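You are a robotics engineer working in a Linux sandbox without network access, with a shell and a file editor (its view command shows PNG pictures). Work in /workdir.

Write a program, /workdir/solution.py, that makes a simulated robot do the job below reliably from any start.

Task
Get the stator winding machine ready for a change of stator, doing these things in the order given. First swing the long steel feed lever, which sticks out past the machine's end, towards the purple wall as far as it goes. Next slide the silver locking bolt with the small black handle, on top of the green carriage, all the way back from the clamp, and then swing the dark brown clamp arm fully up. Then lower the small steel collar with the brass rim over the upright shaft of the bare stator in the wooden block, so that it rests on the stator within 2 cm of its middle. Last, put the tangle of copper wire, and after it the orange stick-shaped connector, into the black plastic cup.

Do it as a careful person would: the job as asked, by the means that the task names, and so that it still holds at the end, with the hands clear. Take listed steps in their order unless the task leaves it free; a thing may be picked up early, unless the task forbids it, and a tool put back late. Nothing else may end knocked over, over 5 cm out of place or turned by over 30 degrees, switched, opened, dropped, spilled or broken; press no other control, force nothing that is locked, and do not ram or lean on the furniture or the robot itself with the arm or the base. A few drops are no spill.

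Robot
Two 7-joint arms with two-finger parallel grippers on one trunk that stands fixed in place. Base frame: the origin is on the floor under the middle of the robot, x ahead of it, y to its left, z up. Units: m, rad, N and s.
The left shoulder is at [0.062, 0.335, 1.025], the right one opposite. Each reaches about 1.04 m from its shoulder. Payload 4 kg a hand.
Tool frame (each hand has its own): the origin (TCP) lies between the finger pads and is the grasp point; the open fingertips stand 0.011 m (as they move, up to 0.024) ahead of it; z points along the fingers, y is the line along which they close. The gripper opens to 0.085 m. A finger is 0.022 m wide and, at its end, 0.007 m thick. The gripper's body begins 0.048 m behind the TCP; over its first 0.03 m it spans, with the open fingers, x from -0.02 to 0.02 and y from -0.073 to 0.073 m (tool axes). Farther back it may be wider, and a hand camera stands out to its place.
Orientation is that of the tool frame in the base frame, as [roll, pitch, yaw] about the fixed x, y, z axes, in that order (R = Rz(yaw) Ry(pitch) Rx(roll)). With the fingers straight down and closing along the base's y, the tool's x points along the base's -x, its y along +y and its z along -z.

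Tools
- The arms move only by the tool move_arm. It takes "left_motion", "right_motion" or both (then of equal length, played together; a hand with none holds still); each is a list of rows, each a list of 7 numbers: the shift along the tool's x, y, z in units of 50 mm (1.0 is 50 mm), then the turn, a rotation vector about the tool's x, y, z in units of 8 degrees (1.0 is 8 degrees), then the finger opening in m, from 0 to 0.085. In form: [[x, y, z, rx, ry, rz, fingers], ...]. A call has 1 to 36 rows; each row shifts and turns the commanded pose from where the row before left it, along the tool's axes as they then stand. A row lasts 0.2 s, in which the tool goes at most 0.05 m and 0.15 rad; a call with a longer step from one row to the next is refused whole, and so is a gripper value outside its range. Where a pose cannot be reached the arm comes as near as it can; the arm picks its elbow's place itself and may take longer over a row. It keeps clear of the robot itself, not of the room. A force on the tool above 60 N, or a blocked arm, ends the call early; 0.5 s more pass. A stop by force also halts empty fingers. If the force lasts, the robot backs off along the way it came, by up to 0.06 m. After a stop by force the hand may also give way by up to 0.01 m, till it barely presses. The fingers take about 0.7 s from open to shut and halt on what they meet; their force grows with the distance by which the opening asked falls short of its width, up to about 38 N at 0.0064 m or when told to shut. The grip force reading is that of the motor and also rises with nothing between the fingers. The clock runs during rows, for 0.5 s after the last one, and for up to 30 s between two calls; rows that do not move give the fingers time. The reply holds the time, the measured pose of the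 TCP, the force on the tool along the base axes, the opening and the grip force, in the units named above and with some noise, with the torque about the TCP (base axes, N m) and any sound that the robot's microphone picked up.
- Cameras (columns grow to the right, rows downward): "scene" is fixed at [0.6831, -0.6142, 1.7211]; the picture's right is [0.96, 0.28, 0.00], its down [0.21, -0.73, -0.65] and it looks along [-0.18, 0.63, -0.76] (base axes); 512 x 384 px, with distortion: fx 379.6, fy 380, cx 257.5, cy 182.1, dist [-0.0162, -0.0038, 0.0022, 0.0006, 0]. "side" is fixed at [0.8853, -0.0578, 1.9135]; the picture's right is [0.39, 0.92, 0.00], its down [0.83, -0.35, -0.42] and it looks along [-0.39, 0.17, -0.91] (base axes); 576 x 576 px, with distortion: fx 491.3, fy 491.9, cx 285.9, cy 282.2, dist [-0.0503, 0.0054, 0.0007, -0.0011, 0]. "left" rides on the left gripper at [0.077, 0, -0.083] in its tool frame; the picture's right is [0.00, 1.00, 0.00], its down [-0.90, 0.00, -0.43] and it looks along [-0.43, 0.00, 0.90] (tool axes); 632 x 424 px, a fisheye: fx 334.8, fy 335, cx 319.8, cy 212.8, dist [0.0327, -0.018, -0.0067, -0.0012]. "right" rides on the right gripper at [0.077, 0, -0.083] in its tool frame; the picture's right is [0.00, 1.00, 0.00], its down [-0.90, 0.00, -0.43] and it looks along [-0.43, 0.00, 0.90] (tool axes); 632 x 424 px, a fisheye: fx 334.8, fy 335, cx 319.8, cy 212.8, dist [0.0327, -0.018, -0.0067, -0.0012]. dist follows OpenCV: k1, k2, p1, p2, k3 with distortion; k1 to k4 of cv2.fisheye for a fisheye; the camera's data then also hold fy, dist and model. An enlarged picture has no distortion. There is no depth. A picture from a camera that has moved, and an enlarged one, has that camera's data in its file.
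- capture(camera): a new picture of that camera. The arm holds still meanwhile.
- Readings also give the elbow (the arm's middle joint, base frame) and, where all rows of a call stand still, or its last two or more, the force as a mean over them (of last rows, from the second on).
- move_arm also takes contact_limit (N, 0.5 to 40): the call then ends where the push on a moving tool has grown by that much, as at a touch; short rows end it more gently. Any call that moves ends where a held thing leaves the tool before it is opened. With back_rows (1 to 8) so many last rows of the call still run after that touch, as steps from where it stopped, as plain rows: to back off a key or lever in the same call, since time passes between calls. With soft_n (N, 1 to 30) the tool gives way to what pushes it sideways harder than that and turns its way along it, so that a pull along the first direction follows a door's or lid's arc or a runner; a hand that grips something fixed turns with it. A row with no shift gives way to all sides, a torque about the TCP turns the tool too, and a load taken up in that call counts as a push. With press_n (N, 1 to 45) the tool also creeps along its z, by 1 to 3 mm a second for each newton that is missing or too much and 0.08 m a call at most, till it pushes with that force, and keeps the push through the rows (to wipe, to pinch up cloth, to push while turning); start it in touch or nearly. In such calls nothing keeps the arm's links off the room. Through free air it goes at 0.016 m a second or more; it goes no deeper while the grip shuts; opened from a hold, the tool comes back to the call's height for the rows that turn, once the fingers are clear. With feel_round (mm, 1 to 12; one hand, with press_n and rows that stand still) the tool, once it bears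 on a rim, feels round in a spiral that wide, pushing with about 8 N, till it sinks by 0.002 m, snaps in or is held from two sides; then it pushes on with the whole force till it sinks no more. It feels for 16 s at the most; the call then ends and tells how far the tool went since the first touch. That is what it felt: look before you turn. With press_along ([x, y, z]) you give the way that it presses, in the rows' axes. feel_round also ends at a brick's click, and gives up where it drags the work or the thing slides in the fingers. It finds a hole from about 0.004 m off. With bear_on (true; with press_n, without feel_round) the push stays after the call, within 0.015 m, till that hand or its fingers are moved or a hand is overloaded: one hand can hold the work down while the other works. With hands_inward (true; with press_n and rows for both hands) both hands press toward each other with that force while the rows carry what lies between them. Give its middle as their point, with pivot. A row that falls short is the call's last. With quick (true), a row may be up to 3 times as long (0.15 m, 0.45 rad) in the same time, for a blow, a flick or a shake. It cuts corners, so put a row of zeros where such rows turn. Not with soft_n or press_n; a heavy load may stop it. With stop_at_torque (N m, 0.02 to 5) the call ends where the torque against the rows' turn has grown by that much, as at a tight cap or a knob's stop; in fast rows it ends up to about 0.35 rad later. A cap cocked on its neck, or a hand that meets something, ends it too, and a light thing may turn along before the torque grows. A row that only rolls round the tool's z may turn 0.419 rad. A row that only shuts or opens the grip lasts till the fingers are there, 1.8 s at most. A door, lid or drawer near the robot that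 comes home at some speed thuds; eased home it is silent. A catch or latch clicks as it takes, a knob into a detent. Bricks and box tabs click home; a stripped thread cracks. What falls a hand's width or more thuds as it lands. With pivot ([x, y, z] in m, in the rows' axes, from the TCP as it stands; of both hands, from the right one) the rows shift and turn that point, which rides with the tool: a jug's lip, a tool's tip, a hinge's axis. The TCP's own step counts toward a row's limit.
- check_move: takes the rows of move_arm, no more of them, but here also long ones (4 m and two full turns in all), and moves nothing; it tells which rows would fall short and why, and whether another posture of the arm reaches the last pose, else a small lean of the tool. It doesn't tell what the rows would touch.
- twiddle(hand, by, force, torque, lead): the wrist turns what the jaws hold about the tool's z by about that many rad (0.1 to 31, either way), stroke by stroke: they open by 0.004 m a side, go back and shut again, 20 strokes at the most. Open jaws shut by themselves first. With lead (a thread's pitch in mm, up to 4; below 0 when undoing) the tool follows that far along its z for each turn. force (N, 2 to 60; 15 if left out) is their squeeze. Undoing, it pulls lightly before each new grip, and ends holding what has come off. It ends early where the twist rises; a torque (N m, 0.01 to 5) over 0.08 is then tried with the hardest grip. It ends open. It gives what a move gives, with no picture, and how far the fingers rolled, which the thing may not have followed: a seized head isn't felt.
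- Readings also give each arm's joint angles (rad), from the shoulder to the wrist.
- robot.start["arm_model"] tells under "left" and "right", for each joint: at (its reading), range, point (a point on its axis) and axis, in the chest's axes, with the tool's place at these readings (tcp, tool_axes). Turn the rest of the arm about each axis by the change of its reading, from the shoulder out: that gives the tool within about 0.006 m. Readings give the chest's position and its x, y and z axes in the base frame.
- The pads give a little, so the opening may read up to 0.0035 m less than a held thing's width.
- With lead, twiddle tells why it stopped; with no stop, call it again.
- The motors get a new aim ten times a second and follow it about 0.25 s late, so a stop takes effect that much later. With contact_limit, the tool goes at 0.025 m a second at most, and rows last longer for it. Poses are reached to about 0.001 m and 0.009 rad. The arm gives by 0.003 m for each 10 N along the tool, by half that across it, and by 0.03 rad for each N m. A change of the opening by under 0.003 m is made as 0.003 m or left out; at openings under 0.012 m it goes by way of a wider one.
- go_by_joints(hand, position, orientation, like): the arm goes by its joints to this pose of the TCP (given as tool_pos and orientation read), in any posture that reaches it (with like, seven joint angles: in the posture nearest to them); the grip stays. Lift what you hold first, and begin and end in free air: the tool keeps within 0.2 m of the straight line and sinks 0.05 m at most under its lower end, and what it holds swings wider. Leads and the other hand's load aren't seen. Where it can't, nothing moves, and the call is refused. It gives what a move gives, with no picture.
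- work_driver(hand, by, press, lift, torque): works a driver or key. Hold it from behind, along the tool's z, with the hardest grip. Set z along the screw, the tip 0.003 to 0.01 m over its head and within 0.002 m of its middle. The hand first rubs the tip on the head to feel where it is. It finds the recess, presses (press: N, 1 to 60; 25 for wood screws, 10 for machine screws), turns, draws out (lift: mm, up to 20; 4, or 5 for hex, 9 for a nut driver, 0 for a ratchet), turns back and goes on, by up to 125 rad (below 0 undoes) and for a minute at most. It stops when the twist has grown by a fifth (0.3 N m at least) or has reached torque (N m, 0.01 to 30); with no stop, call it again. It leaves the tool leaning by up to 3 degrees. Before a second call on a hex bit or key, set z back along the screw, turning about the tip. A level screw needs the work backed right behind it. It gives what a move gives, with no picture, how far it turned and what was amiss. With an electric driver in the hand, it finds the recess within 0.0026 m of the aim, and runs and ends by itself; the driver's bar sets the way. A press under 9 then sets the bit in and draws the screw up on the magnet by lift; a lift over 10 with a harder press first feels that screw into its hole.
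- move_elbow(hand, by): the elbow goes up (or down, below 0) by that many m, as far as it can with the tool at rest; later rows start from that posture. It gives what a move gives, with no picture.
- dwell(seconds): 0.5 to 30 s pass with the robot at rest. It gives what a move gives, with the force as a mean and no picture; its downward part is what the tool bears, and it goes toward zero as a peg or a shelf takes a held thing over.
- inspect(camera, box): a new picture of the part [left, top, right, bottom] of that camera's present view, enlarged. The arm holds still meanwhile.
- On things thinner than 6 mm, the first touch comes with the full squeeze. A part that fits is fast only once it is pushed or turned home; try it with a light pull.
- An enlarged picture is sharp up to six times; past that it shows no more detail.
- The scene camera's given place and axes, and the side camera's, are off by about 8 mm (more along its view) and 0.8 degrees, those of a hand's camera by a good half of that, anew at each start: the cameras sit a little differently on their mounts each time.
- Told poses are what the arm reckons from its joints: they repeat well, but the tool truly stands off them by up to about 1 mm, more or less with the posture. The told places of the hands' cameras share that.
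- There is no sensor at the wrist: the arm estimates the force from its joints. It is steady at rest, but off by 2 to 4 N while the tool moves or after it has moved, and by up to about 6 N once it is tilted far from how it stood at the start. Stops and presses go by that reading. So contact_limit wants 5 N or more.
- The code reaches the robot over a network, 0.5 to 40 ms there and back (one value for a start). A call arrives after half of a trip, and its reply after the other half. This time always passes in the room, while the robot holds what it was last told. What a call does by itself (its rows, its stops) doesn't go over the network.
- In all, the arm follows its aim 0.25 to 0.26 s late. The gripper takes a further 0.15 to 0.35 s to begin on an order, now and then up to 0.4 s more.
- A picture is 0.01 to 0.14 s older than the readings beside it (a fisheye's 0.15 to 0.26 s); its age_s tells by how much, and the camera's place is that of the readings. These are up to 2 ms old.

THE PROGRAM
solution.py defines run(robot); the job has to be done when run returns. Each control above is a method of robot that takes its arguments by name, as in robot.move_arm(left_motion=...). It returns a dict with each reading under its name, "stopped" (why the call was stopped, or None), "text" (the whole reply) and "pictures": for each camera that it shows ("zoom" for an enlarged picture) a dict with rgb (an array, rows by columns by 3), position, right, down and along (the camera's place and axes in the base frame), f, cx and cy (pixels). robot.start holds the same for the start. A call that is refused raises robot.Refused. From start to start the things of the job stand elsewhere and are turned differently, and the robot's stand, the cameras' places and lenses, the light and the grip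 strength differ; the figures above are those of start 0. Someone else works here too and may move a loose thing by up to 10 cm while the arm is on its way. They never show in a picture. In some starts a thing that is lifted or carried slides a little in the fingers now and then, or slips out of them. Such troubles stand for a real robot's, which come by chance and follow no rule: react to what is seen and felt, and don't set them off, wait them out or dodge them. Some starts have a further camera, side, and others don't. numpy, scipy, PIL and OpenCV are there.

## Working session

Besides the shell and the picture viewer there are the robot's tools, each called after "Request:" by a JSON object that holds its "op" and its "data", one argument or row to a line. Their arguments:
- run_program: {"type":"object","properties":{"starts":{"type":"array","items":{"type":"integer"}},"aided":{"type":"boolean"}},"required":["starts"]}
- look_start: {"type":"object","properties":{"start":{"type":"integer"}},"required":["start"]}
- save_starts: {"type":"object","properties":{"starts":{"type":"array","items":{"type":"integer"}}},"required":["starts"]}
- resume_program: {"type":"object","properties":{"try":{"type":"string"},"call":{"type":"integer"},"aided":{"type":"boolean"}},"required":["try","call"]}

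Start 0 reads:
time_s: 0.0
left_tool_pos: [0.3319, 0.1773, 1.1771]
left_orientation: [3.141, 0.0, -3.14]
left_ft_force: [0.0, 0.0, 0.0]
left_torque: [0.0, 0.0, 0.0]
left_opening: 0.085
left_gripper_force: 0.0
left_joint angles: [0.443, 0.003, -0.065, 1.438, 0.0, 1.702, 2.632]
left_elbow: [0.0631, 0.3352, 1.446]
right_tool_pos: [0.3645, -0.0938, 1.1997]
right_orientation: [-3.141, -0.002, 3.14]
right_ft_force: [0.0, 0.0, 0.0]
right_torque: [0.0, 0.0, 0.0]
right_opening: 0.085
right_gripper_force: 0.1
right_joint angles: [0.6, 0.192, -0.075, 1.15, 0.014, 1.799, 2.47]
right_elbow: [0.1289, -0.2891, 1.438]
chest position: [0.0001, 0.0001, 1.0246]
chest axes: [[1.0, 0.0004, 0.0], [-0.0004, 1.0, 0.0], [0.0, 0.0, 1.0]]
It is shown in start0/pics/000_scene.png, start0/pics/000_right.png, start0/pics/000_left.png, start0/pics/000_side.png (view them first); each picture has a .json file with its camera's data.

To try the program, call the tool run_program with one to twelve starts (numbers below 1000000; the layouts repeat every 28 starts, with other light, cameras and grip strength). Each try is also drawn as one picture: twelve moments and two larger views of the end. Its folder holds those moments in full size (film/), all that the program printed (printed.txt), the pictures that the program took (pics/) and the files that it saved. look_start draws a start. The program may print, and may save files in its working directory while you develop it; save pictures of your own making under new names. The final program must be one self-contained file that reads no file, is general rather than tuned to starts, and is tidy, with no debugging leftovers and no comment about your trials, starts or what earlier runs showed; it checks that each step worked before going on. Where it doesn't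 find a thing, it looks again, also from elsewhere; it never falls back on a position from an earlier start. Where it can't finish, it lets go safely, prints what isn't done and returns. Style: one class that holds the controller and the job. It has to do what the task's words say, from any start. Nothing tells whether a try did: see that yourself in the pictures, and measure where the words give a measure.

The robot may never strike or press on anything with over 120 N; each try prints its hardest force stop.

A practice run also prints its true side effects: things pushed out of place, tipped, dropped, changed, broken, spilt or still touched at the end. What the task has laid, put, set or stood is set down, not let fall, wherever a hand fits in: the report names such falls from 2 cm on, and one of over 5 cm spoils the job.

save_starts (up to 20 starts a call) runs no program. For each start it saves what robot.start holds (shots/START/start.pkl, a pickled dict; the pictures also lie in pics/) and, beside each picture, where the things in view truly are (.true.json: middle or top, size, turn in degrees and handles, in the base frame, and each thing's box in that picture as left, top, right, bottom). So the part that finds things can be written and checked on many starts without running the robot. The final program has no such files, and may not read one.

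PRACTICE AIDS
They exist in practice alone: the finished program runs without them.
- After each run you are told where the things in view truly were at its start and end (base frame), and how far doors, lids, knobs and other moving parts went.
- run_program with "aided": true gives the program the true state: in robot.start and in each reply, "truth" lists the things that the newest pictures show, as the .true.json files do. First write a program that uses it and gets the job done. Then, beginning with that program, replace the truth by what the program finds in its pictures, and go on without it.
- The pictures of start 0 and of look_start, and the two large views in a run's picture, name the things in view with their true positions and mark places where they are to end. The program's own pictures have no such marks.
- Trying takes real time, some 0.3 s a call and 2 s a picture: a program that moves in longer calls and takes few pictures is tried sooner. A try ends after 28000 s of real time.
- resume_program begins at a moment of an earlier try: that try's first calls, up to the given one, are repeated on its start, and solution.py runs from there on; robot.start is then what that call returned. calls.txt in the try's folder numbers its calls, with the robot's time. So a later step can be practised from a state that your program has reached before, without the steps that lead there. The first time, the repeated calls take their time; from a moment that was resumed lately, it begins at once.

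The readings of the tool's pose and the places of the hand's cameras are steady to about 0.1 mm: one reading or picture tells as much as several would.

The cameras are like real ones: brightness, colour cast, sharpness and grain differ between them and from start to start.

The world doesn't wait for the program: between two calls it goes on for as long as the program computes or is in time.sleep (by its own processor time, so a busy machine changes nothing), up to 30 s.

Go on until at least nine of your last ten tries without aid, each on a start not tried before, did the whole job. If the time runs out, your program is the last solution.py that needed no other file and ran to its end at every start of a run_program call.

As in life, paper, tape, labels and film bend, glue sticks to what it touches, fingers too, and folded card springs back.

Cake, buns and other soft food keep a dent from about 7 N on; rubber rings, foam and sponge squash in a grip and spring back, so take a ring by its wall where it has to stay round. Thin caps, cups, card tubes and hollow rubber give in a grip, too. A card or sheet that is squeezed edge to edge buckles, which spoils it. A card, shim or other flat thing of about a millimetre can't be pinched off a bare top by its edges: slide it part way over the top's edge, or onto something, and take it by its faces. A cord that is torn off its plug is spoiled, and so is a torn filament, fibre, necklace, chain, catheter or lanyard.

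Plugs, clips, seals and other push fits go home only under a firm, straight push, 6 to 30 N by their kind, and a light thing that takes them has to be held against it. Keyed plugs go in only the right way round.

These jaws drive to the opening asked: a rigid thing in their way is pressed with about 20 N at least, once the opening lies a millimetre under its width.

```bash
cd /workdir; ls -laR . | head -50; for f in start0/pics/*.json; do echo $f; cat $f; echo; done; nproc; free -g; python3 -V; pip list 2>/dev/null
```

```text
.:
total 16
drwxr-xr-x  4 agent agent 4096 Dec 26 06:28 .
drwxr-xr-x 22 root  root  4096 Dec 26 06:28 ..
drwxr-xr-x  2 agent agent 4096 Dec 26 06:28 pics
drwxr-xr-x  3 agent agent 4096 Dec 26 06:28 start0

./pics:
total 8
drwxr-xr-x 2 agent agent 4096 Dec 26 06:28 .
drwxr-xr-x 4 agent agent 4096 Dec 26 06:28 ..

./start0:
total 12
drwxr-xr-x 3 agent agent 4096 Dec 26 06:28 .
drwxr-xr-x 4 agent agent 4096 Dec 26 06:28 ..
drwxr-xr-x 2 agent agent 4096 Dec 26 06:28 pics

./start0/pics:
total 1568
drwxr-xr-x 2 agent agent   4096 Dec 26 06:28 .
drwxr-xr-x 3 agent agent   4096 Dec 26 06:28 ..
-rw-r--r-- 1 agent agent    272 Jan  1  1970 000_left.json
-rw-r--r-- 1 agent agent 398175 Jan  1  1970 000_left.png
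-rw-r--r-- 1 agent agent    271 Jan  1  1970 000_right.json
-rw-r--r-- 1 agent agent 358119 Jan  1  1970 000_right.png
-rw-r--r-- 1 agent agent    277 Jan  1  1970 000_scene.json
-rw-r--r-- 1 agent agent 293683 Jan  1  1970 000_scene.png
-rw-r--r-- 1 agent agent    277 Jan  1  1970 000_side.json
-rw-r--r-- 1 agent agent 523471 Jan  1  1970 000_side.png
start0/pics/000_left.json
{"position": [0.2553, 0.1771, 1.2603], "right": [-0.0026, 1.0, 0.0004], "down": [0.9027, 0.0022, 0.4302], "along": [0.4302, 0.0015, -0.9027], "f": 334.8, "cx": 319.8, "cy": 212.8, "fy": 335.0, "dist": [0.0327, -0.018, -0.0067, -0.0012], "model": "fisheye", "age_s": 0.237}
start0/pics/000_right.json
{"position": [0.2879, -0.0932, 1.2828], "right": [0.0003, 1.0, 0.0003], "down": [0.903, -0.0004, 0.4296], "along": [0.4296, 0.0001, -0.903], "f": 334.8, "cx": 319.8, "cy": 212.8, "fy": 335.0, "dist": [0.0327, -0.018, -0.0067, -0.0012], "model": "fisheye", "age_s": 0.243}
start0/pics/000_scene.json
{"position": [0.6831, -0.6142, 1.7211], "right": [0.9601, 0.2797, 0.0], "down": [0.2121, -0.7281, -0.6518], "along": [-0.1823, 0.6258, -0.7584], "f": 379.6, "cx": 257.5, "cy": 182.1, "fy": 380.0, "dist": [-0.0162, -0.0038, 0.0022, 0.0006, 0], "model": "radial", "age_s": 0.048}
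start0/pics/000_side.json
{"position": [0.8853, -0.0578, 1.9135], "right": [0.3887, 0.9214, 0.0], "down": [0.8341, -0.3519, -0.4248], "along": [-0.3914, 0.1651, -0.9053], "f": 491.3, "cx": 285.9, "cy": 282.2, "fy": 491.9, "dist": [-0.0503, 0.0054, 0.0007, -0.0011, 0], "model": "radial", "age_s": 0.032}
2
               total        used        free      shared  buff/cache   available
Mem:               3           0           3           0           0           3
Swap:              0           0           0
Python 3.13.15
```

View /workdir/start0/pics/000_scene.png

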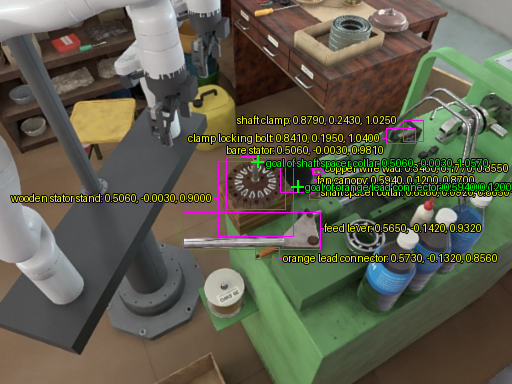

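View /workdir/start0/pics/000_side.png

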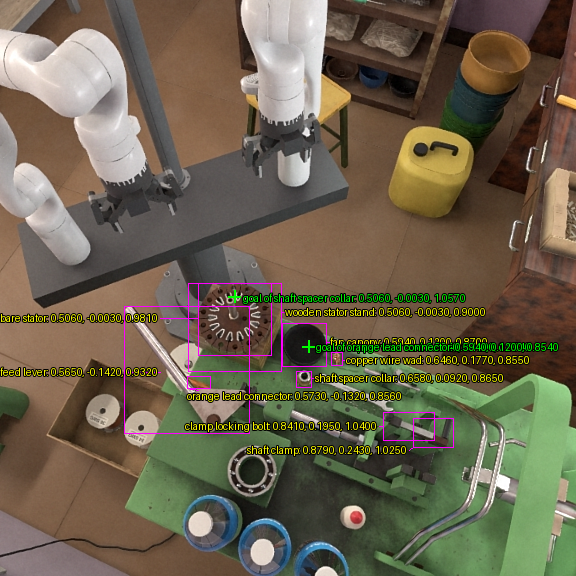

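View /workdir/start0/pics/000_left.png

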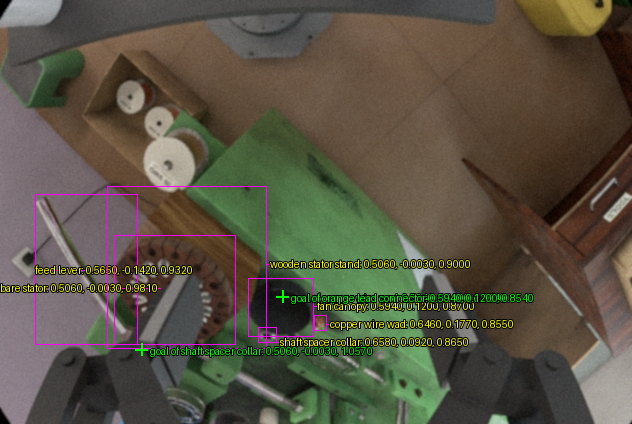

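View /workdir/start0/pics/000_right.png

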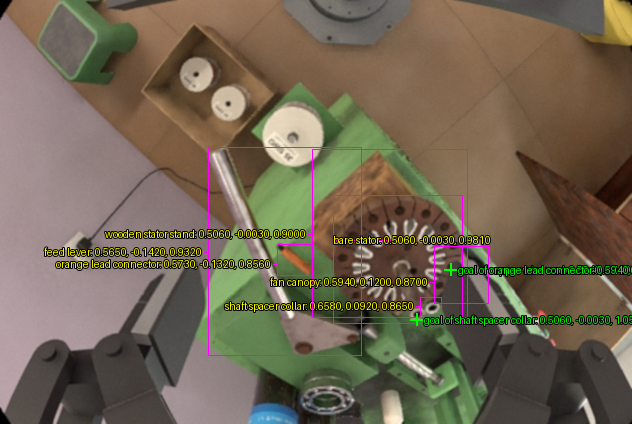

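Request:
{"op": "save_starts", "data": {
  "starts": [0,1,2,3,4,5,6,7,8,9,10,11,12,13,14,15,16,17,18,19]
}}

```text
shots/0: start.pkl, pics/000_scene.true.json, pics/000_right.true.json, pics/000_left.true.json, pics/000_side.true.json
shots/1: start.pkl, pics/000_scene.true.json, pics/000_right.true.json, pics/000_left.true.json, pics/000_side.true.json
shots/2: start.pkl, pics/000_scene.true.json, pics/000_right.true.json, pics/000_left.true.json, pics/000_side.true.json
shots/3: start.pkl, pics/000_scene.true.json, pics/000_right.true.json, pics/000_left.true.json, pics/000_side.true.json
shots/4: start.pkl, pics/000_scene.true.json, pics/000_right.true.json, pics/000_left.true.json, pics/000_side.true.json
shots/5: start.pkl, pics/000_scene.true.json, pics/000_right.true.json, pics/000_left.true.json, pics/000_side.true.json
shots/6: start.pkl, pics/000_scene.true.json, pics/000_right.true.json, pics/000_left.true.json, pics/000_side.true.json
shots/7: start.pkl, pics/000_scene.true.json, pics/000_right.true.json, pics/000_left.true.json, pics/000_side.true.json
shots/8: start.pkl, pics/000_scene.true.json, pics/000_right.true.json, pics/000_left.true.json, pics/000_side.true.json
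shots/9: start.pkl, pics/000_scene.true.json, pics/000_right.true.json, pics/000_left.true.json, pics/000_side.true.json
shots/10: start.pkl, pics/000_scene.true.json, pics/000_right.true.json, pics/000_left.true.json, pics/000_side.true.json
shots/11: start.pkl, pics/000_scene.true.json, pics/000_right.true.json, pics/000_left.true.json, pics/000_side.true.json
shots/12: start.pkl, pics/000_scene.true.json, pics/000_right.true.json, pics/000_left.true.json, pics/000_side.true.json
shots/13: start.pkl, pics/000_scene.true.json, pics/000_right.true.json, pics/000_left.true.json, pics/000_side.true.json
shots/14: start.pkl, pics/000_scene.true.json, pics/000_right.true.json, pics/000_left.true.json, pics/000_side.true.json
shots/15: start.pkl, pics/000_scene.true.json, pics/000_right.true.json, pics/000_left.true.json, pics/000_side.true.json
shots/16: start.pkl, pics/000_scene.true.json, pics/000_right.true.json, pics/000_left.true.json, pics/000_side.true.json
shots/17: start.pkl, pics/000_scene.true.json, pics/000_right.true.json, pics/000_left.true.json, pics/000_side.true.json
shots/18: start.pkl, pics/000_scene.true.json, pics/000_right.true.json, pics/000_left.true.json, pics/000_side.true.json
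shots/19: start.pkl, pics/000_scene.true.json, pics/000_right.true.json, pics/000_left.true.json, pics/000_side.true.json
```

Request:
{"op": "save_starts", "data": {
  "starts": [20,21,22,23,24,25,26,27,28,29,30,31,32,33,34,35,36,37,38,39]
}}

```text
shots/20: start.pkl, pics/000_scene.true.json, pics/000_right.true.json, pics/000_left.true.json, pics/000_side.true.json
shots/21: start.pkl, pics/000_scene.true.json, pics/000_right.true.json, pics/000_left.true.json, pics/000_side.true.json
shots/22: start.pkl, pics/000_scene.true.json, pics/000_right.true.json, pics/000_left.true.json, pics/000_side.true.json
shots/23: start.pkl, pics/000_scene.true.json, pics/000_right.true.json, pics/000_left.true.json, pics/000_side.true.json
shots/24: start.pkl, pics/000_scene.true.json, pics/000_right.true.json, pics/000_left.true.json, pics/000_side.true.json
shots/25: start.pkl, pics/000_scene.true.json, pics/000_right.true.json, pics/000_left.true.json, pics/000_side.true.json
shots/26: start.pkl, pics/000_scene.true.json, pics/000_right.true.json, pics/000_left.true.json, pics/000_side.true.json
shots/27: start.pkl, pics/000_scene.true.json, pics/000_right.true.json, pics/000_left.true.json, pics/000_side.true.json
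shots/28: start.pkl, pics/000_scene.true.json, pics/000_right.true.json, pics/000_left.true.json, pics/000_side.true.json
shots/29: start.pkl, pics/000_scene.true.json, pics/000_right.true.json, pics/000_left.true.json, pics/000_side.true.json
shots/30: start.pkl, pics/000_scene.true.json, pics/000_right.true.json, pics/000_left.true.json, pics/000_side.true.json
shots/31: start.pkl, pics/000_scene.true.json, pics/000_right.true.json, pics/000_left.true.json, pics/000_side.true.json
shots/32: start.pkl, pics/000_scene.true.json, pics/000_right.true.json, pics/000_left.true.json, pics/000_side.true.json
shots/33: start.pkl, pics/000_scene.true.json, pics/000_right.true.json, pics/000_left.true.json, pics/000_side.true.json
shots/34: start.pkl, pics/000_scene.true.json, pics/000_right.true.json, pics/000_left.true.json, pics/000_side.true.json
shots/35: start.pkl, pics/000_scene.true.json, pics/000_right.true.json, pics/000_left.true.json, pics/000_side.true.json
shots/36: start.pkl, pics/000_scene.true.json, pics/000_right.true.json, pics/000_left.true.json, pics/000_side.true.json
shots/37: start.pkl, pics/000_scene.true.json, pics/000_right.true.json, pics/000_left.true.json, pics/000_side.true.json
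shots/38: start.pkl, pics/000_scene.true.json, pics/000_right.true.json, pics/000_left.true.json, pics/000_side.true.json
shots/39: start.pkl, pics/000_scene.true.json, pics/000_right.true.json, pics/000_left.true.json, pics/000_side.true.json
```

```bash
cd /workdir; ls -la shots/0 shots/0/pics; cat shots/0/pics/000_side.true.json; echo; python3 -c "
import pickle,numpy as np
s=pickle.load(open('shots/0/start.pkl','rb'))
for k,v in s.items():
    if k=='pictures':
        for c,p in v.items(): print(c,{kk:(vv if kk!='rgb' else vv.shape) for kk,vv in p.items()})
    else: print(k,repr(v))
"; python3 -c "
import cv2,scipy,numpy,PIL;print(cv2.__version__,scipy.__version__,numpy.__version__,PIL.__version__)"; python3 -c "import matplotlib"; python3 -c "import sklearn"; python3 -c "import torch"; which gcc g++ cc
```

```text
shots/0:
total 3136
drwxr-xr-x  3 agent agent    4096 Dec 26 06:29 .
drwxr-xr-x 42 agent agent    4096 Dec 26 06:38 ..
drwxr-xr-x  2 agent agent    4096 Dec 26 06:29 pics
-rw-r--r--  1 agent agent 3198419 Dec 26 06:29 start.pkl

shots/0/pics:
total 1604
drwxr-xr-x 2 agent agent   4096 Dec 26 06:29 .
drwxr-xr-x 3 agent agent   4096 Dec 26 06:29 ..
-rw-r--r-- 1 agent agent    272 Jan  1  1970 000_left.json
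-rw-r--r-- 1 agent agent 410681 Jan  1  1970 000_left.png
-rw-r--r-- 1 agent agent   1781 Jan  1  1970 000_left.true.json
-rw-r--r-- 1 agent agent    271 Jan  1  1970 000_right.json
-rw-r--r-- 1 agent agent 361552 Jan  1  1970 000_right.png
-rw-r--r-- 1 agent agent   1782 Jan  1  1970 000_right.true.json
-rw-r--r-- 1 agent agent    277 Jan  1  1970 000_scene.json
-rw-r--r-- 1 agent agent 290295 Jan  1  1970 000_scene.png
-rw-r--r-- 1 agent agent   1869 Jan  1  1970 000_scene.true.json
-rw-r--r-- 1 agent agent    277 Jan  1  1970 000_side.json
-rw-r--r-- 1 agent agent 531855 Jan  1  1970 000_side.png
-rw-r--r-- 1 agent agent   1869 Jan  1  1970 000_side.true.json
{"time_s": 0.0, "things": [{"name": "feed lever", "centre": [0.565, -0.142, 0.932], "handles": [[0.434, -0.193, 0.932]], "moves": "turns", "axis": [0.0, 0.0, -1.0], "pivot": [0.682, -0.116, 0.925], "now": 56.0, "shut_open": [0.0, 56.0], "box": [124, 306, 249, 433]}, {"name": "clamp locking bolt", "centre": [0.841, 0.195, 1.04], "handles": [[0.82, 0.174, 1.056]], "moves": "slides", "axis": [0.71, 0.71, 0.0], "now": 0.055, "shut_open": [0.0, 0.055], "box": [383, 412, 434, 440]}, {"name": "shaft clamp", "centre": [0.879, 0.243, 1.025], "handles": [[0.876, 0.268, 1.025]], "moves": "turns", "axis": [0.71, -0.71, 0.0], "pivot": [0.861, 0.215, 1.018], "now": -0.0, "shut_open": [0.0, 115.0], "box": [413, 418, 453, 447]}, {"name": "shaft spacer collar", "centre": [0.658, 0.092, 0.865], "size": [0.034, 0.034, 0.03], "yaw": -45.0, "tilt": 0, "foot_top_z": [0.85, 0.88], "box": [296, 371, 311, 387]}, {"name": "bare stator", "centre": [0.506, -0.003, 0.981], "size": [0.152, 0.152, 0.145], "yaw": -45.0, "tilt": 0, "foot_top_z": [0.909, 1.054], "box": [198, 283, 271, 355]}, {"name": "copper wire wad", "centre": [0.646, 0.177, 0.855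], "size": [0.032, 0.022, 0.011], "yaw": -175.0, "tilt": 0, "foot_top_z": [0.85, 0.861], "box": [331, 352, 342, 365]}, {"name": "canopy black", "top": [0.594, 0.12, 0.854], "size": [0.051, 0.051], "yaw": -45.0}, {"name": "orange lead connector", "centre": [0.573, -0.132, 0.856], "size": [0.014, 0.014, 0.066], "yaw": -45.0, "tilt": 90, "foot_top_z": [0.847, 0.866], "box": [187, 376, 210, 388]}, {"name": "wooden stator stand", "centre": [0.506, -0.003, 0.9], "size": [0.16, 0.12, 0.1], "yaw": 45.0, "tilt": 0, "foot_top_z": [0.85, 0.95], "box": [188, 283, 281, 371]}, {"name": "fan canopy", "centre": [0.594, 0.12, 0.87], "size": [0.095, 0.09, 0.04], "yaw": -45.0, "tilt": 0, "foot_top_z": [0.85, 0.89], "box": [282, 323, 326, 366]}]}
stopped None
text 'time_s: 0.0\nleft_tool_pos: [0.3319, 0.1773, 1.1771]\nleft_orientation: [3.141, 0.0, -3.14]\nleft_ft_force: [0.0, 0.0, 0.0]\nleft_torque: [0.0, 0.0, 0.0]\nleft_opening: 0.085\nleft_gripper_force: 0.0\nleft_joint angles: [0.443, 0.003, -0.065, 1.438, 0.0, 1.702, 2.632]\nleft_elbow: [0.0631, 0.3352, 1.446]\nright_tool_pos: [0.3645, -0.0938, 1.1997]\nright_orientation: [-3.141, -0.002, 3.14]\nright_ft_force: [0.0, 0.0, 0.0]\nright_torque: [0.0, 0.0, 0.0]\nright_opening: 0.085\nright_gripper_force: 0.1\nright_joint angles: [0.6, 0.192, -0.075, 1.15, 0.014, 1.799, 2.47]\nright_elbow: [0.1289, -0.2891, 1.438]\nchest position: [0.0001, 0.0001, 1.0246]\nchest axes: [[1.0, 0.0004, 0.0], [-0.0004, 1.0, 0.0], [0.0, 0.0, 1.0]]'
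time_s 0.0
left_tool_pos [0.3319, 0.1773, 1.1771]
left_orientation [3.141, 0.0, -3.14]
left_ft_force [0.0, 0.0, 0.0]
left_torque [0.0, 0.0, 0.0]
left_opening 0.085
left_gripper_force 0.0
left_joint angles [0.443, 0.003, -0.065, 1.438, 0.0, 1.702, 2.632]
left_elbow [0.0631, 0.3352, 1.446]
right_tool_pos [0.3645, -0.0938, 1.1997]
right_orientation [-3.141, -0.002, 3.14]
right_ft_force [0.0, 0.0, 0.0]
right_torque [0.0, 0.0, 0.0]
right_opening 0.085
right_gripper_force 0.1
right_joint angles [0.6, 0.192, -0.075, 1.15, 0.014, 1.799, 2.47]
right_elbow [0.1289, -0.2891, 1.438]
chest position [0.0001, 0.0001, 1.0246]
chest axes [[1.0, 0.0004, 0.0], [-0.0004, 1.0, 0.0], [0.0, 0.0, 1.0]]
scene {'position': array([ 0.6831, -0.6142,  1.7211]), 'right': array([0.9601, 0.2797, 0.    ]), 'down': array([ 0.2121, -0.7281, -0.6518]), 'along': array([-0.1823,  0.6258, -0.7584]), 'f': 379.6, 'cx': 257.5, 'cy': 182.1, 'fy': 380.0, 'dist': array([-0.0162, -0.0038,  0.0022,  0.0006,  0.    ]), 'model': 'radial', 'age_s': 0.048, 'rgb': (384, 512, 3)}
right {'position': array([ 0.2879, -0.0932,  1.2828]), 'right': array([3.e-04, 1.e+00, 3.e-04]), 'down': array([ 9.030e-01, -4.000e-04,  4.296e-01]), 'along': array([ 4.296e-01,  1.000e-04, -9.030e-01]), 'f': 334.8, 'cx': 319.8, 'cy': 212.8, 'fy': 335.0, 'dist': array([ 0.0327, -0.018 , -0.0067, -0.0012]), 'model': 'fisheye', 'age_s': 0.243, 'rgb': (424, 632, 3)}
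left {'position': array([0.2553, 0.1771, 1.2603]), 'right': array([-2.6e-03,  1.0e+00,  4.0e-04]), 'down': array([0.9027, 0.0022, 0.4302]), 'along': array([ 0.4302,  0.0015, -0.9027]), 'f': 334.8, 'cx': 319.8, 'cy': 212.8, 'fy': 335.0, 'dist': array([ 0.0327, -0.018 , -0.0067, -0.0012]), 'model': 'fisheye', 'age_s': 0.237, 'rgb': (424, 632, 3)}
side {'position': array([ 0.8853, -0.0578,  1.9135]), 'right': array([0.3887, 0.9214, 0.    ]), 'down': array([ 0.8341, -0.3519, -0.4248]), 'along': array([-0.3914,  0.1651, -0.9053]), 'f': 491.3, 'cx': 285.9, 'cy': 282.2, 'fy': 491.9, 'dist': array([-0.0503,  0.0054,  0.0007, -0.0011,  0.    ]), 'model': 'radial', 'age_s': 0.032, 'rgb': (576, 576, 3)}
arm_model {'left': {'at': [0.44349, 0.00262, -0.0644, 1.43728, 0.00017, 1.70187, 2.63231], 'range': [[-3.05433, 3.05433], [-2.19911, 2.19911], [-3.05433, 3.05433], [0.03491, 2.53073], [-3.05433, 3.05433], [-2.04204, 2.04204], [-3.05433, 3.05433]], 'point': [[0.06, 0.33, -0.1284], [0.0623, 0.3349, 0.0], [0.0655, 0.3404, 0.2104], [0.0629, 0.3346, 0.4208], [0.2404, 0.2285, 0.448], [0.3321, 0.1773, 0.4618], [0.332, 0.1771, 0.2943]], 'axis': [[0.0, 0.0, -1.0], [0.4291, 0.9032, 0.0], [0.0024, -0.0011, 1.0], [0.4864, 0.8738, -0.0002], [0.8663, -0.4822, 0.1305], [0.4864, 0.8738, 0.0001], [-0.0002, 0.0002, -1.0]], 'slides': [False, False, False, False, False, False, False], 'tcp': [0.3319, 0.1772, 0.1523], 'tool_axes': [[-1.0, -0.0014, 0.0002], [-0.0014, 1.0, 0.0002], [-0.0002, 0.0002, -1.0]]}, 'right': {'at': [0.60022, 0.19199, -0.0747, 1.1507, 0.01379, 1.79996, 2.46964], 'range': [[-3.05433, 3.05433], [-2.19911, 2.19911], [-3.05433, 3.05433], [0.03491, 2.53073], [-3.05433, 3.05433], [-2.04204, 2.04204], [-3.05433, 3.05433]], 'point': [[0.06, -0.33, -0.1284], [0.063, -0.3344, 0.0], [0.0998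, -0.317, 0.2065], [0.1289, -0.2894, 0.4131], [0.284, -0.1583, 0.4605], [0.3647, -0.094, 0.4845], [0.3645, -0.0939, 0.317]], 'axis': [[0.0, 0.0, 1.0], [-0.5649, 0.8252, 0.0], [-0.1574, -0.1078, -0.9816], [-0.6238, 0.7815, 0.0142], [-0.7632, -0.6051, -0.2267], [-0.6214, 0.7835, 0.0008], [0.0009, -0.0003, 1.0]], 'slides': [False, False, False, False, False, False, False], 'tcp': [0.3644, -0.0938, 0.175], 'tool_axes': [[-1.0, 0.0014, 0.0009], [0.0014, 1.0, 0.0003], [-0.0009, 0.0003, -1.0]]}}
4.12.0 1.16.1 2.3.5 12.3.0Traceback (most recent call last):
  File "<string>", line 1, in <module>
    import matplotlib
ModuleNotFoundError: No module named 'matplotlib'
Traceback (most recent call last):
  File "<string>", line 1, in <module>
    import sklearn
ModuleNotFoundError: No module named 'sklearn'
Traceback (most recent call last):
  File "<string>", line 1, in <module>
    import torch
ModuleNotFoundError: No module named 'torch'
which: no gcc in (/usr/local/sbin:/usr/local/bin:/usr/sbin:/usr/bin:/sbin:/bin)
which: no g++ in (/usr/local/sbin:/usr/local/bin:/usr/sbin:/usr/bin:/sbin:/bin)
which: no cc in (/usr/local/sbin:/usr/local/bin:/usr/sbin:/usr/bin:/sbin:/bin)
```

```bash
cd /workdir; cat > truth_tab.py <<'E'
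import json,glob,numpy as np,pickle
def truth(s):
    T={}
    for f in glob.glob(f'shots/{s}/pics/*.true.json'):
        for t in json.load(open(f))['things']: T[t['name']]=t
    return T
if __name__=='__main__':
  for s in range(40):
    T=truth(s)
    L=T['feed lever'];B=T['clamp locking bolt'];C=T['shaft clamp']
    d=np.array(C['pivot'])-np.array(L['pivot'])
    yaw=np.arctan2(d[1],d[0])-np.arctan2(0.331,0.179)+np.pi/4
    R=np.array([[np.cos(yaw),np.sin(yaw),0],[-np.sin(yaw),np.cos(yaw),0],[0,0,1]])
    o=np.array(L['pivot'])*[1,1,0]
    m=lambda p:np.round(R@(np.array(p)-o),3).tolist()
    print(s,'piv',L['pivot'],'yaw %.1f'%np.degrees(yaw),'lev',L['now'],m(L['handles'][0]),'bolt',B['now'],m(B['handles'][0]),'clamp',C['now'],m(C['handles'][0]),m(C['pivot']))
    print('    ',' | '.join(f"{n.split()[-1]} {m(T[n]['centre'])} {T[n]['yaw']-np.degrees(yaw):.0f}" if n in T else n+' none' for n in ['shaft spacer collar','bare stator','wooden stator stand','copper wire wad','orange lead connector','fan canopy']))
E
python3 truth_tab.py
```

```text
0 piv [0.682, -0.116, 0.925] yaw 45.0 lev 56.0 [-0.23, 0.121, 0.932] bolt 0.055 [0.303, 0.107, 1.056] clamp -0.0 [0.409, 0.134, 1.025] [0.361, 0.107, 1.018]
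     collar [0.13, 0.164, 0.865] -90 | stator [-0.045, 0.204, 0.981] -90 | stand [-0.045, 0.204, 0.9] 0 | wad [0.182, 0.233, 0.855] -220 | connector [-0.088, 0.066, 0.856] -90 | canopy [0.105, 0.229, 0.87] -90
1 piv [0.718, -0.081, 0.925] yaw 45.1 lev 56.0 [-0.23, 0.123, 0.932] bolt 0.055 [0.303, 0.108, 1.056] clamp -0.0 [0.409, 0.135, 1.025] [0.361, 0.108, 1.018]
     collar [0.144, 0.141, 0.865] -90 | stator [-0.029, 0.181, 0.981] -90 | stand [-0.029, 0.181, 0.9] -0 | wad [0.238, 0.247, 0.855] -107 | connector [-0.088, 0.067, 0.856] -90 | canopy [0.112, 0.245, 0.87] -94
2 piv [0.718, -0.152, 0.925] yaw 45.1 lev 56.0 [-0.23, 0.123, 0.932] bolt 0.055 [0.303, 0.108, 1.056] clamp -0.0 [0.409, 0.135, 1.025] [0.361, 0.108, 1.018]
     collar [0.186, 0.165, 0.865] -90 | stator [0.012, 0.205, 0.981] -90 | stand [0.012, 0.205, 0.9] -0 | wad [0.261, 0.255, 0.855] -90 | connector [-0.088, 0.067, 0.856] -90 | fan canopy none
3 piv [0.647, -0.152, 0.925] yaw 45.1 lev 56.0 [-0.23, 0.123, 0.932] bolt 0.055 [0.303, 0.108, 1.056] clamp -0.0 [0.41, 0.135, 1.025] [0.361, 0.108, 1.018]
     collar [0.132, 0.14, 0.865] -106 | stator [-0.007, 0.205, 0.981] -90 | stand [-0.007, 0.205, 0.9] -0 | wad [0.243, 0.255, 0.855] -90 | connector [-0.088, 0.067, 0.856] -90 | canopy [0.143, 0.23, 0.87] -90
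4 piv [0.718, -0.152, 0.925] yaw 45.1 lev 56.0 [-0.23, 0.123, 0.932] bolt 0.055 [0.303, 0.108, 1.056] clamp -0.0 [0.409, 0.135, 1.025] [0.361, 0.108, 1.018]
     collar [0.163, 0.165, 0.865] -90 | stator [-0.012, 0.206, 0.981] -90 | stand [-0.012, 0.206, 0.9] -0 | wad [0.215, 0.248, 0.855] -62 | connector [-0.088, 0.067, 0.856] -90 | fan canopy none
5 piv [0.753, -0.117, 0.925] yaw 45.1 lev 56.0 [-0.23, 0.123, 0.932] bolt 0.055 [0.303, 0.108, 1.056] clamp -0.0 [0.41, 0.135, 1.025] [0.361, 0.108, 1.018]
     collar [0.18, 0.165, 0.865] -90 | stator [0.005, 0.205, 0.981] -90 | stand [0.005, 0.205, 0.9] -0 | wad [0.254, 0.255, 0.855] -90 | connector [-0.088, 0.067, 0.856] -90 | fan canopy none
6 piv [0.682, -0.117, 0.925] yaw 45.1 lev 56.0 [-0.229, 0.122, 0.932] bolt 0.055 [0.303, 0.108, 1.056] clamp -0.0 [0.41, 0.135, 1.025] [0.361, 0.108, 1.018]
     collar [0.183, 0.165, 0.865] -90 | stator [0.007, 0.205, 0.981] -90 | stand [0.007, 0.205, 0.9] -0 | wad [0.249, 0.254, 0.855] 5 | connector [-0.088, 0.067, 0.856] -90 | canopy [0.158, 0.23, 0.87] -90
7 piv [0.682, -0.117, 0.925] yaw 45.1 lev 56.0 [-0.229, 0.122, 0.932] bolt 0.055 [0.303, 0.108, 1.056] clamp -0.0 [0.41, 0.135, 1.025] [0.361, 0.108, 1.018]
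     collar [0.176, 0.165, 0.865] -90 | stator [0.002, 0.205, 0.981] -90 | stand [0.002, 0.205, 0.9] -0 | wad [0.239, 0.269, 0.855] -150 | connector [-0.088, 0.067, 0.856] -90 | canopy [0.152, 0.23, 0.87] -90
8 piv [0.682, -0.117, 0.925] yaw 45.1 lev 56.0 [-0.229, 0.122, 0.932] bolt 0.055 [0.303, 0.108, 1.056] clamp -0.0 [0.41, 0.135, 1.025] [0.361, 0.108, 1.018]
     collar [0.146, 0.144, 0.865] -90 | stator [-0.029, 0.184, 0.981] -90 | stand [-0.029, 0.184, 0.9] -0 | wad [0.247, 0.263, 0.855] -212 | connector [-0.088, 0.067, 0.856] -90 | canopy [0.12, 0.209, 0.87] -90
9 piv [0.718, -0.081, 0.925] yaw 45.0 lev 56.0 [-0.23, 0.122, 0.932] bolt 0.055 [0.303, 0.107, 1.056] clamp -0.0 [0.408, 0.135, 1.025] [0.361, 0.107, 1.018]
     collar [0.182, 0.165, 0.865] -90 | stator [0.007, 0.205, 0.981] -90 | stand [0.007, 0.205, 0.9] 0 | wad [0.257, 0.255, 0.855] -90 | connector [-0.088, 0.066, 0.856] -90 | canopy [0.158, 0.23, 0.87] -90
10 piv [0.753, -0.116, 0.925] yaw 45.0 lev 56.0 [-0.229, 0.122, 0.932] bolt 0.055 [0.303, 0.107, 1.056] clamp -0.0 [0.409, 0.134, 1.025] [0.361, 0.107, 1.018]
     collar [0.139, 0.141, 0.865] -69 | stator [0.006, 0.205, 0.981] -90 | stand [0.006, 0.205, 0.9] 0 | wad [0.256, 0.255, 0.855] -90 | connector [-0.088, 0.066, 0.856] -90 | fan canopy none
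11 piv [0.647, -0.152, 0.925] yaw 45.1 lev 56.0 [-0.23, 0.123, 0.932] bolt 0.055 [0.303, 0.108, 1.056] clamp -0.0 [0.41, 0.135, 1.025] [0.361, 0.108, 1.018]
     collar [0.19, 0.165, 0.865] -90 | stator [0.016, 0.205, 0.981] -90 | stand [0.016, 0.205, 0.9] -0 | wad [0.264, 0.255, 0.855] -90 | connector [-0.088, 0.067, 0.856] -90 | canopy [0.166, 0.23, 0.87] -90
12 piv [0.647, -0.081, 0.925] yaw 45.0 lev 56.0 [-0.23, 0.122, 0.932] bolt 0.055 [0.303, 0.107, 1.056] clamp -0.0 [0.409, 0.134, 1.025] [0.361, 0.107, 1.018]
     collar [0.183, 0.165, 0.865] -90 | stator [0.008, 0.204, 0.981] -90 | stand [0.008, 0.204, 0.9] 0 | wad [0.243, 0.248, 0.855] 108 | connector [-0.088, 0.066, 0.856] -90 | canopy [0.158, 0.23, 0.87] -90
13 piv [0.682, -0.117, 0.925] yaw 45.1 lev 56.0 [-0.229, 0.122, 0.932] bolt 0.055 [0.303, 0.108, 1.056] clamp -0.0 [0.41, 0.135, 1.025] [0.361, 0.108, 1.018]
     collar [0.132, 0.141, 0.865] -1 | stator [0.007, 0.205, 0.981] -90 | stand [0.007, 0.205, 0.9] -0 | wad [0.257, 0.255, 0.855] -90 | connector [-0.088, 0.067, 0.856] -90 | canopy [0.157, 0.23, 0.87] -90
14 piv [0.647, -0.081, 0.925] yaw 45.0 lev 56.0 [-0.23, 0.122, 0.932] bolt 0.055 [0.303, 0.107, 1.056] clamp -0.0 [0.409, 0.134, 1.025] [0.361, 0.107, 1.018]
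     collar [0.173, 0.165, 0.865] -90 | stator [-0.001, 0.205, 0.981] -90 | stand [-0.001, 0.205, 0.9] 0 | wad [0.249, 0.255, 0.855] -90 | connector [-0.088, 0.066, 0.856] -90 | canopy [0.149, 0.23, 0.87] -90
15 piv [0.682, -0.046, 0.925] yaw 45.1 lev 56.0 [-0.229, 0.122, 0.932] bolt 0.055 [0.303, 0.108, 1.056] clamp -0.0 [0.41, 0.135, 1.025] [0.361, 0.108, 1.018]
     collar [0.182, 0.165, 0.865] -90 | stator [0.007, 0.204, 0.981] -90 | stand [0.007, 0.204, 0.9] -0 | wad [0.236, 0.239, 0.855] -92 | connector [-0.088, 0.067, 0.856] -90 | canopy [0.157, 0.23, 0.87] -90
16 piv [0.718, -0.081, 0.925] yaw 45.1 lev 56.0 [-0.23, 0.123, 0.932] bolt 0.055 [0.303, 0.108, 1.056] clamp -0.0 [0.409, 0.135, 1.025] [0.361, 0.108, 1.018]
     collar [0.123, 0.147, 0.865] 1 | stator [0.002, 0.205, 0.981] -90 | stand [0.002, 0.205, 0.9] -0 | wad [0.232, 0.247, 0.855] 3 | connector [-0.088, 0.067, 0.856] -90 | canopy [0.152, 0.23, 0.87] -90
17 piv [0.682, -0.187, 0.925] yaw 45.1 lev 56.0 [-0.229, 0.122, 0.932] bolt 0.055 [0.303, 0.108, 1.056] clamp -0.0 [0.41, 0.135, 1.025] [0.361, 0.108, 1.018]
     collar [0.168, 0.165, 0.865] -90 | stator [-0.008, 0.204, 0.981] -90 | stand [-0.008, 0.204, 0.9] -0 | wad [0.242, 0.254, 0.855] -90 | connector [-0.088, 0.067, 0.856] -90 | canopy [0.142, 0.23, 0.87] -90
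18 piv [0.612, -0.187, 0.925] yaw 45.0 lev 56.0 [-0.23, 0.122, 0.932] bolt 0.055 [0.303, 0.107, 1.056] clamp -0.0 [0.408, 0.135, 1.025] [0.361, 0.107, 1.018]
     collar [0.175, 0.165, 0.865] -90 | stator [-0.0, 0.205, 0.981] -90 | stand [-0.0, 0.205, 0.9] 0 | wad [0.25, 0.255, 0.855] -90 | connector [-0.088, 0.066, 0.856] -90 | canopy [0.149, 0.23, 0.87] -90
19 piv [0.647, -0.081, 0.925] yaw 45.0 lev 56.0 [-0.23, 0.122, 0.932] bolt 0.055 [0.303, 0.107, 1.056] clamp -0.0 [0.409, 0.134, 1.025] [0.361, 0.107, 1.018]
     collar [0.122, 0.165, 0.865] -90 | stator [-0.053, 0.204, 0.981] -90 | stand [-0.053, 0.204, 0.9] 0 | wad [0.217, 0.228, 0.855] -151 | connector [-0.088, 0.066, 0.856] -90 | canopy [0.097, 0.23, 0.87] -90
20 piv [0.718, -0.081, 0.925] yaw 45.0 lev 56.0 [-0.23, 0.122, 0.932] bolt 0.055 [0.303, 0.107, 1.056] clamp -0.0 [0.408, 0.135, 1.025] [0.361, 0.107, 1.018]
     collar [0.084, 0.148, 0.865] 11 | stator [-0.044, 0.205, 0.981] -90 | stand [-0.044, 0.205, 0.9] 0 | wad [0.231, 0.231, 0.855] -61 | connector [-0.088, 0.066, 0.856] -90 | canopy [0.105, 0.23, 0.87] -90
21 piv [0.647, -0.152, 0.925] yaw 45.1 lev 56.0 [-0.23, 0.123, 0.932] bolt 0.055 [0.303, 0.108, 1.056] clamp -0.0 [0.41, 0.135, 1.025] [0.361, 0.108, 1.018]
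     collar [0.162, 0.165, 0.865] -90 | stator [-0.012, 0.205, 0.981] -90 | stand [-0.012, 0.205, 0.9] -0 | wad [0.22, 0.228, 0.855] -145 | connector [-0.088, 0.067, 0.856] -90 | canopy [0.137, 0.23, 0.87] -90
22 piv [0.682, -0.116, 0.925] yaw 45.0 lev 56.0 [-0.23, 0.121, 0.932] bolt 0.055 [0.303, 0.107, 1.056] clamp -0.0 [0.409, 0.134, 1.025] [0.361, 0.107, 1.018]
     collar [0.187, 0.165, 0.865] -90 | stator [0.012, 0.204, 0.981] -90 | stand [0.012, 0.204, 0.9] 0 | wad [0.262, 0.255, 0.855] -90 | connector [-0.088, 0.066, 0.856] -90 | canopy [0.162, 0.23, 0.87] -90
23 piv [0.718, -0.152, 0.925] yaw 45.1 lev 56.0 [-0.23, 0.123, 0.932] bolt 0.055 [0.303, 0.108, 1.056] clamp -0.0 [0.409, 0.135, 1.025] [0.361, 0.108, 1.018]
     collar [0.176, 0.165, 0.865] -90 | stator [0.001, 0.206, 0.981] -90 | stand [0.001, 0.206, 0.9] -0 | wad [0.251, 0.255, 0.855] -90 | connector [-0.088, 0.067, 0.856] -90 | canopy [0.152, 0.23, 0.87] -90
24 piv [0.718, -0.081, 0.925] yaw 45.0 lev 56.0 [-0.23, 0.122, 0.932] bolt 0.055 [0.303, 0.107, 1.056] clamp -0.0 [0.408, 0.135, 1.025] [0.361, 0.107, 1.018]
     collar [0.096, 0.144, 0.865] -9 | stator [-0.052, 0.205, 0.981] -90 | stand [-0.052, 0.205, 0.9] 0 | wad [0.217, 0.227, 0.855] 2 | connector [-0.088, 0.066, 0.856] -90 | canopy [0.098, 0.231, 0.87] -90
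25 piv [0.682, -0.117, 0.925] yaw 45.1 lev 56.0 [-0.229, 0.122, 0.932] bolt 0.055 [0.303, 0.108, 1.056] clamp -0.0 [0.41, 0.135, 1.025] [0.361, 0.108, 1.018]
     collar [0.146, 0.178, 0.865] -90 | stator [-0.029, 0.218, 0.981] -90 | stand [-0.029, 0.218, 0.9] -0 | wad [0.203, 0.24, 0.855] -63 | connector [-0.088, 0.067, 0.856] -90 | canopy [0.121, 0.243, 0.87] -90
26 piv [0.647, -0.081, 0.925] yaw 45.1 lev 56.0 [-0.23, 0.123, 0.932] bolt 0.055 [0.303, 0.108, 1.056] clamp -0.0 [0.41, 0.135, 1.025] [0.361, 0.108, 1.018]
     collar [0.123, 0.145, 0.865] -167 | stator [-0.048, 0.205, 0.981] -90 | stand [-0.048, 0.205, 0.9] -0 | wad [0.18, 0.267, 0.855] 110 | connector [-0.088, 0.067, 0.856] -90 | canopy [0.102, 0.23, 0.87] -90
27 piv [0.718, -0.081, 0.925] yaw 45.1 lev 56.0 [-0.23, 0.123, 0.932] bolt 0.055 [0.303, 0.108, 1.056] clamp -0.0 [0.409, 0.135, 1.025] [0.361, 0.108, 1.018]
     collar [0.175, 0.165, 0.865] -90 | stator [0.0, 0.205, 0.981] -90 | stand [0.0, 0.205, 0.9] -0 | wad [0.24, 0.263, 0.855] 24 | connector [-0.088, 0.067, 0.856] -90 | fan canopy none
28 piv [0.682, -0.116, 0.925] yaw 45.0 lev 56.0 [-0.23, 0.121, 0.932] bolt 0.055 [0.303, 0.107, 1.056] clamp -0.0 [0.409, 0.134, 1.025] [0.361, 0.107, 1.018]
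     collar [0.13, 0.164, 0.865] -90 | stator [-0.045, 0.204, 0.981] -90 | stand [-0.045, 0.204, 0.9] 0 | wad [0.182, 0.233, 0.855] -220 | connector [-0.088, 0.066, 0.856] -90 | canopy [0.105, 0.229, 0.87] -90
29 piv [0.718, -0.081, 0.925] yaw 45.1 lev 56.0 [-0.23, 0.123, 0.932] bolt 0.055 [0.303, 0.108, 1.056] clamp -0.0 [0.409, 0.135, 1.025] [0.361, 0.108, 1.018]
     collar [0.144, 0.141, 0.865] -90 | stator [-0.029, 0.181, 0.981] -90 | stand [-0.029, 0.181, 0.9] -0 | wad [0.238, 0.247, 0.855] -107 | connector [-0.088, 0.067, 0.856] -90 | canopy [0.112, 0.245, 0.87] -94
30 piv [0.718, -0.152, 0.925] yaw 45.1 lev 56.0 [-0.23, 0.123, 0.932] bolt 0.055 [0.303, 0.108, 1.056] clamp -0.0 [0.409, 0.135, 1.025] [0.361, 0.108, 1.018]
     collar [0.186, 0.165, 0.865] -90 | stator [0.012, 0.205, 0.981] -90 | stand [0.012, 0.205, 0.9] -0 | wad [0.261, 0.255, 0.855] -90 | connector [-0.088, 0.067, 0.856] -90 | canopy [0.161, 0.23, 0.87] -90
31 piv [0.647, -0.152, 0.925] yaw 45.1 lev 56.0 [-0.23, 0.123, 0.932] bolt 0.055 [0.303, 0.108, 1.056] clamp -0.0 [0.41, 0.135, 1.025] [0.361, 0.108, 1.018]
     collar [0.132, 0.14, 0.865] -106 | stator [-0.007, 0.205, 0.981] -90 | stand [-0.007, 0.205, 0.9] -0 | wad [0.244, 0.254, 0.855] -90 | connector [-0.088, 0.067, 0.856] -90 | canopy [0.143, 0.23, 0.87] -90
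32 piv [0.718, -0.152, 0.925] yaw 45.1 lev 56.0 [-0.23, 0.123, 0.932] bolt 0.055 [0.303, 0.108, 1.056] clamp -0.0 [0.409, 0.135, 1.025] [0.361, 0.108, 1.018]
     collar [0.163, 0.165, 0.865] -90 | stator [-0.012, 0.206, 0.981] -90 | stand [-0.012, 0.206, 0.9] -0 | wad [0.215, 0.248, 0.855] -62 | connector [-0.088, 0.067, 0.856] -90 | canopy [0.138, 0.23, 0.87] -90
33 piv [0.753, -0.117, 0.925] yaw 45.1 lev 56.0 [-0.23, 0.123, 0.932] bolt 0.055 [0.303, 0.108, 1.056] clamp -0.0 [0.41, 0.135, 1.025] [0.361, 0.108, 1.018]
     collar [0.18, 0.165, 0.865] -90 | stator [0.005, 0.205, 0.981] -90 | stand [0.005, 0.205, 0.9] -0 | wad [0.254, 0.255, 0.855] -90 | connector [-0.088, 0.067, 0.856] -90 | fan canopy none
34 piv [0.682, -0.117, 0.925] yaw 45.1 lev 56.0 [-0.229, 0.122, 0.932] bolt 0.055 [0.303, 0.108, 1.056] clamp -0.0 [0.41, 0.135, 1.025] [0.361, 0.108, 1.018]
     collar [0.183, 0.165, 0.865] -90 | stator [0.007, 0.205, 0.981] -90 | stand [0.007, 0.205, 0.9] -0 | wad [0.249, 0.254, 0.855] 5 | connector [-0.088, 0.067, 0.856] -90 | canopy [0.158, 0.23, 0.87] -90
35 piv [0.682, -0.117, 0.925] yaw 45.1 lev 56.0 [-0.229, 0.122, 0.932] bolt 0.055 [0.303, 0.108, 1.056] clamp -0.0 [0.41, 0.135, 1.025] [0.361, 0.108, 1.018]
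     collar [0.176, 0.165, 0.865] -90 | stator [0.002, 0.205, 0.981] -90 | stand [0.002, 0.205, 0.9] -0 | wad [0.239, 0.269, 0.855] -150 | connector [-0.088, 0.067, 0.856] -90 | canopy [0.152, 0.23, 0.87] -90
36 piv [0.682, -0.117, 0.925] yaw 45.1 lev 56.0 [-0.229, 0.122, 0.932] bolt 0.055 [0.303, 0.108, 1.056] clamp -0.0 [0.41, 0.135, 1.025] [0.361, 0.108, 1.018]
     collar [0.146, 0.144, 0.865] -90 | stator [-0.029, 0.184, 0.981] -90 | stand [-0.029, 0.184, 0.9] -0 | wad [0.247, 0.263, 0.855] -212 | connector [-0.088, 0.067, 0.856] -90 | canopy [0.12, 0.209, 0.87] -90
37 piv [0.718, -0.081, 0.925] yaw 45.0 lev 56.0 [-0.23, 0.122, 0.932] bolt 0.055 [0.303, 0.107, 1.056] clamp -0.0 [0.408, 0.135, 1.025] [0.361, 0.107, 1.018]
     collar [0.182, 0.165, 0.865] -90 | stator [0.007, 0.205, 0.981] -90 | stand [0.007, 0.205, 0.9] 0 | wad [0.257, 0.255, 0.855] -90 | connector [-0.088, 0.066, 0.856] -90 | canopy [0.158, 0.23, 0.87] -90
38 piv [0.753, -0.117, 0.925] yaw 45.1 lev 56.0 [-0.23, 0.123, 0.932] bolt 0.055 [0.303, 0.108, 1.056] clamp -0.0 [0.41, 0.135, 1.025] [0.361, 0.108, 1.018]
     collar [0.139, 0.142, 0.865] -69 | stator [0.007, 0.206, 0.981] -90 | stand [0.007, 0.206, 0.9] -0 | wad [0.257, 0.255, 0.855] -90 | connector [-0.088, 0.067, 0.856] -90 | fan canopy none
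39 piv [0.647, -0.152, 0.925] yaw 45.1 lev 56.0 [-0.23, 0.123, 0.932] bolt 0.055 [0.303, 0.108, 1.056] clamp -0.0 [0.41, 0.135, 1.025] [0.361, 0.108, 1.018]
     collar [0.19, 0.165, 0.865] -90 | stator [0.016, 0.205, 0.981] -90 | stand [0.016, 0.205, 0.9] -0 | wad [0.263, 0.254, 0.855] -90 | connector [-0.088, 0.067, 0.856] -90 | canopy [0.165, 0.23, 0.87] -90
```

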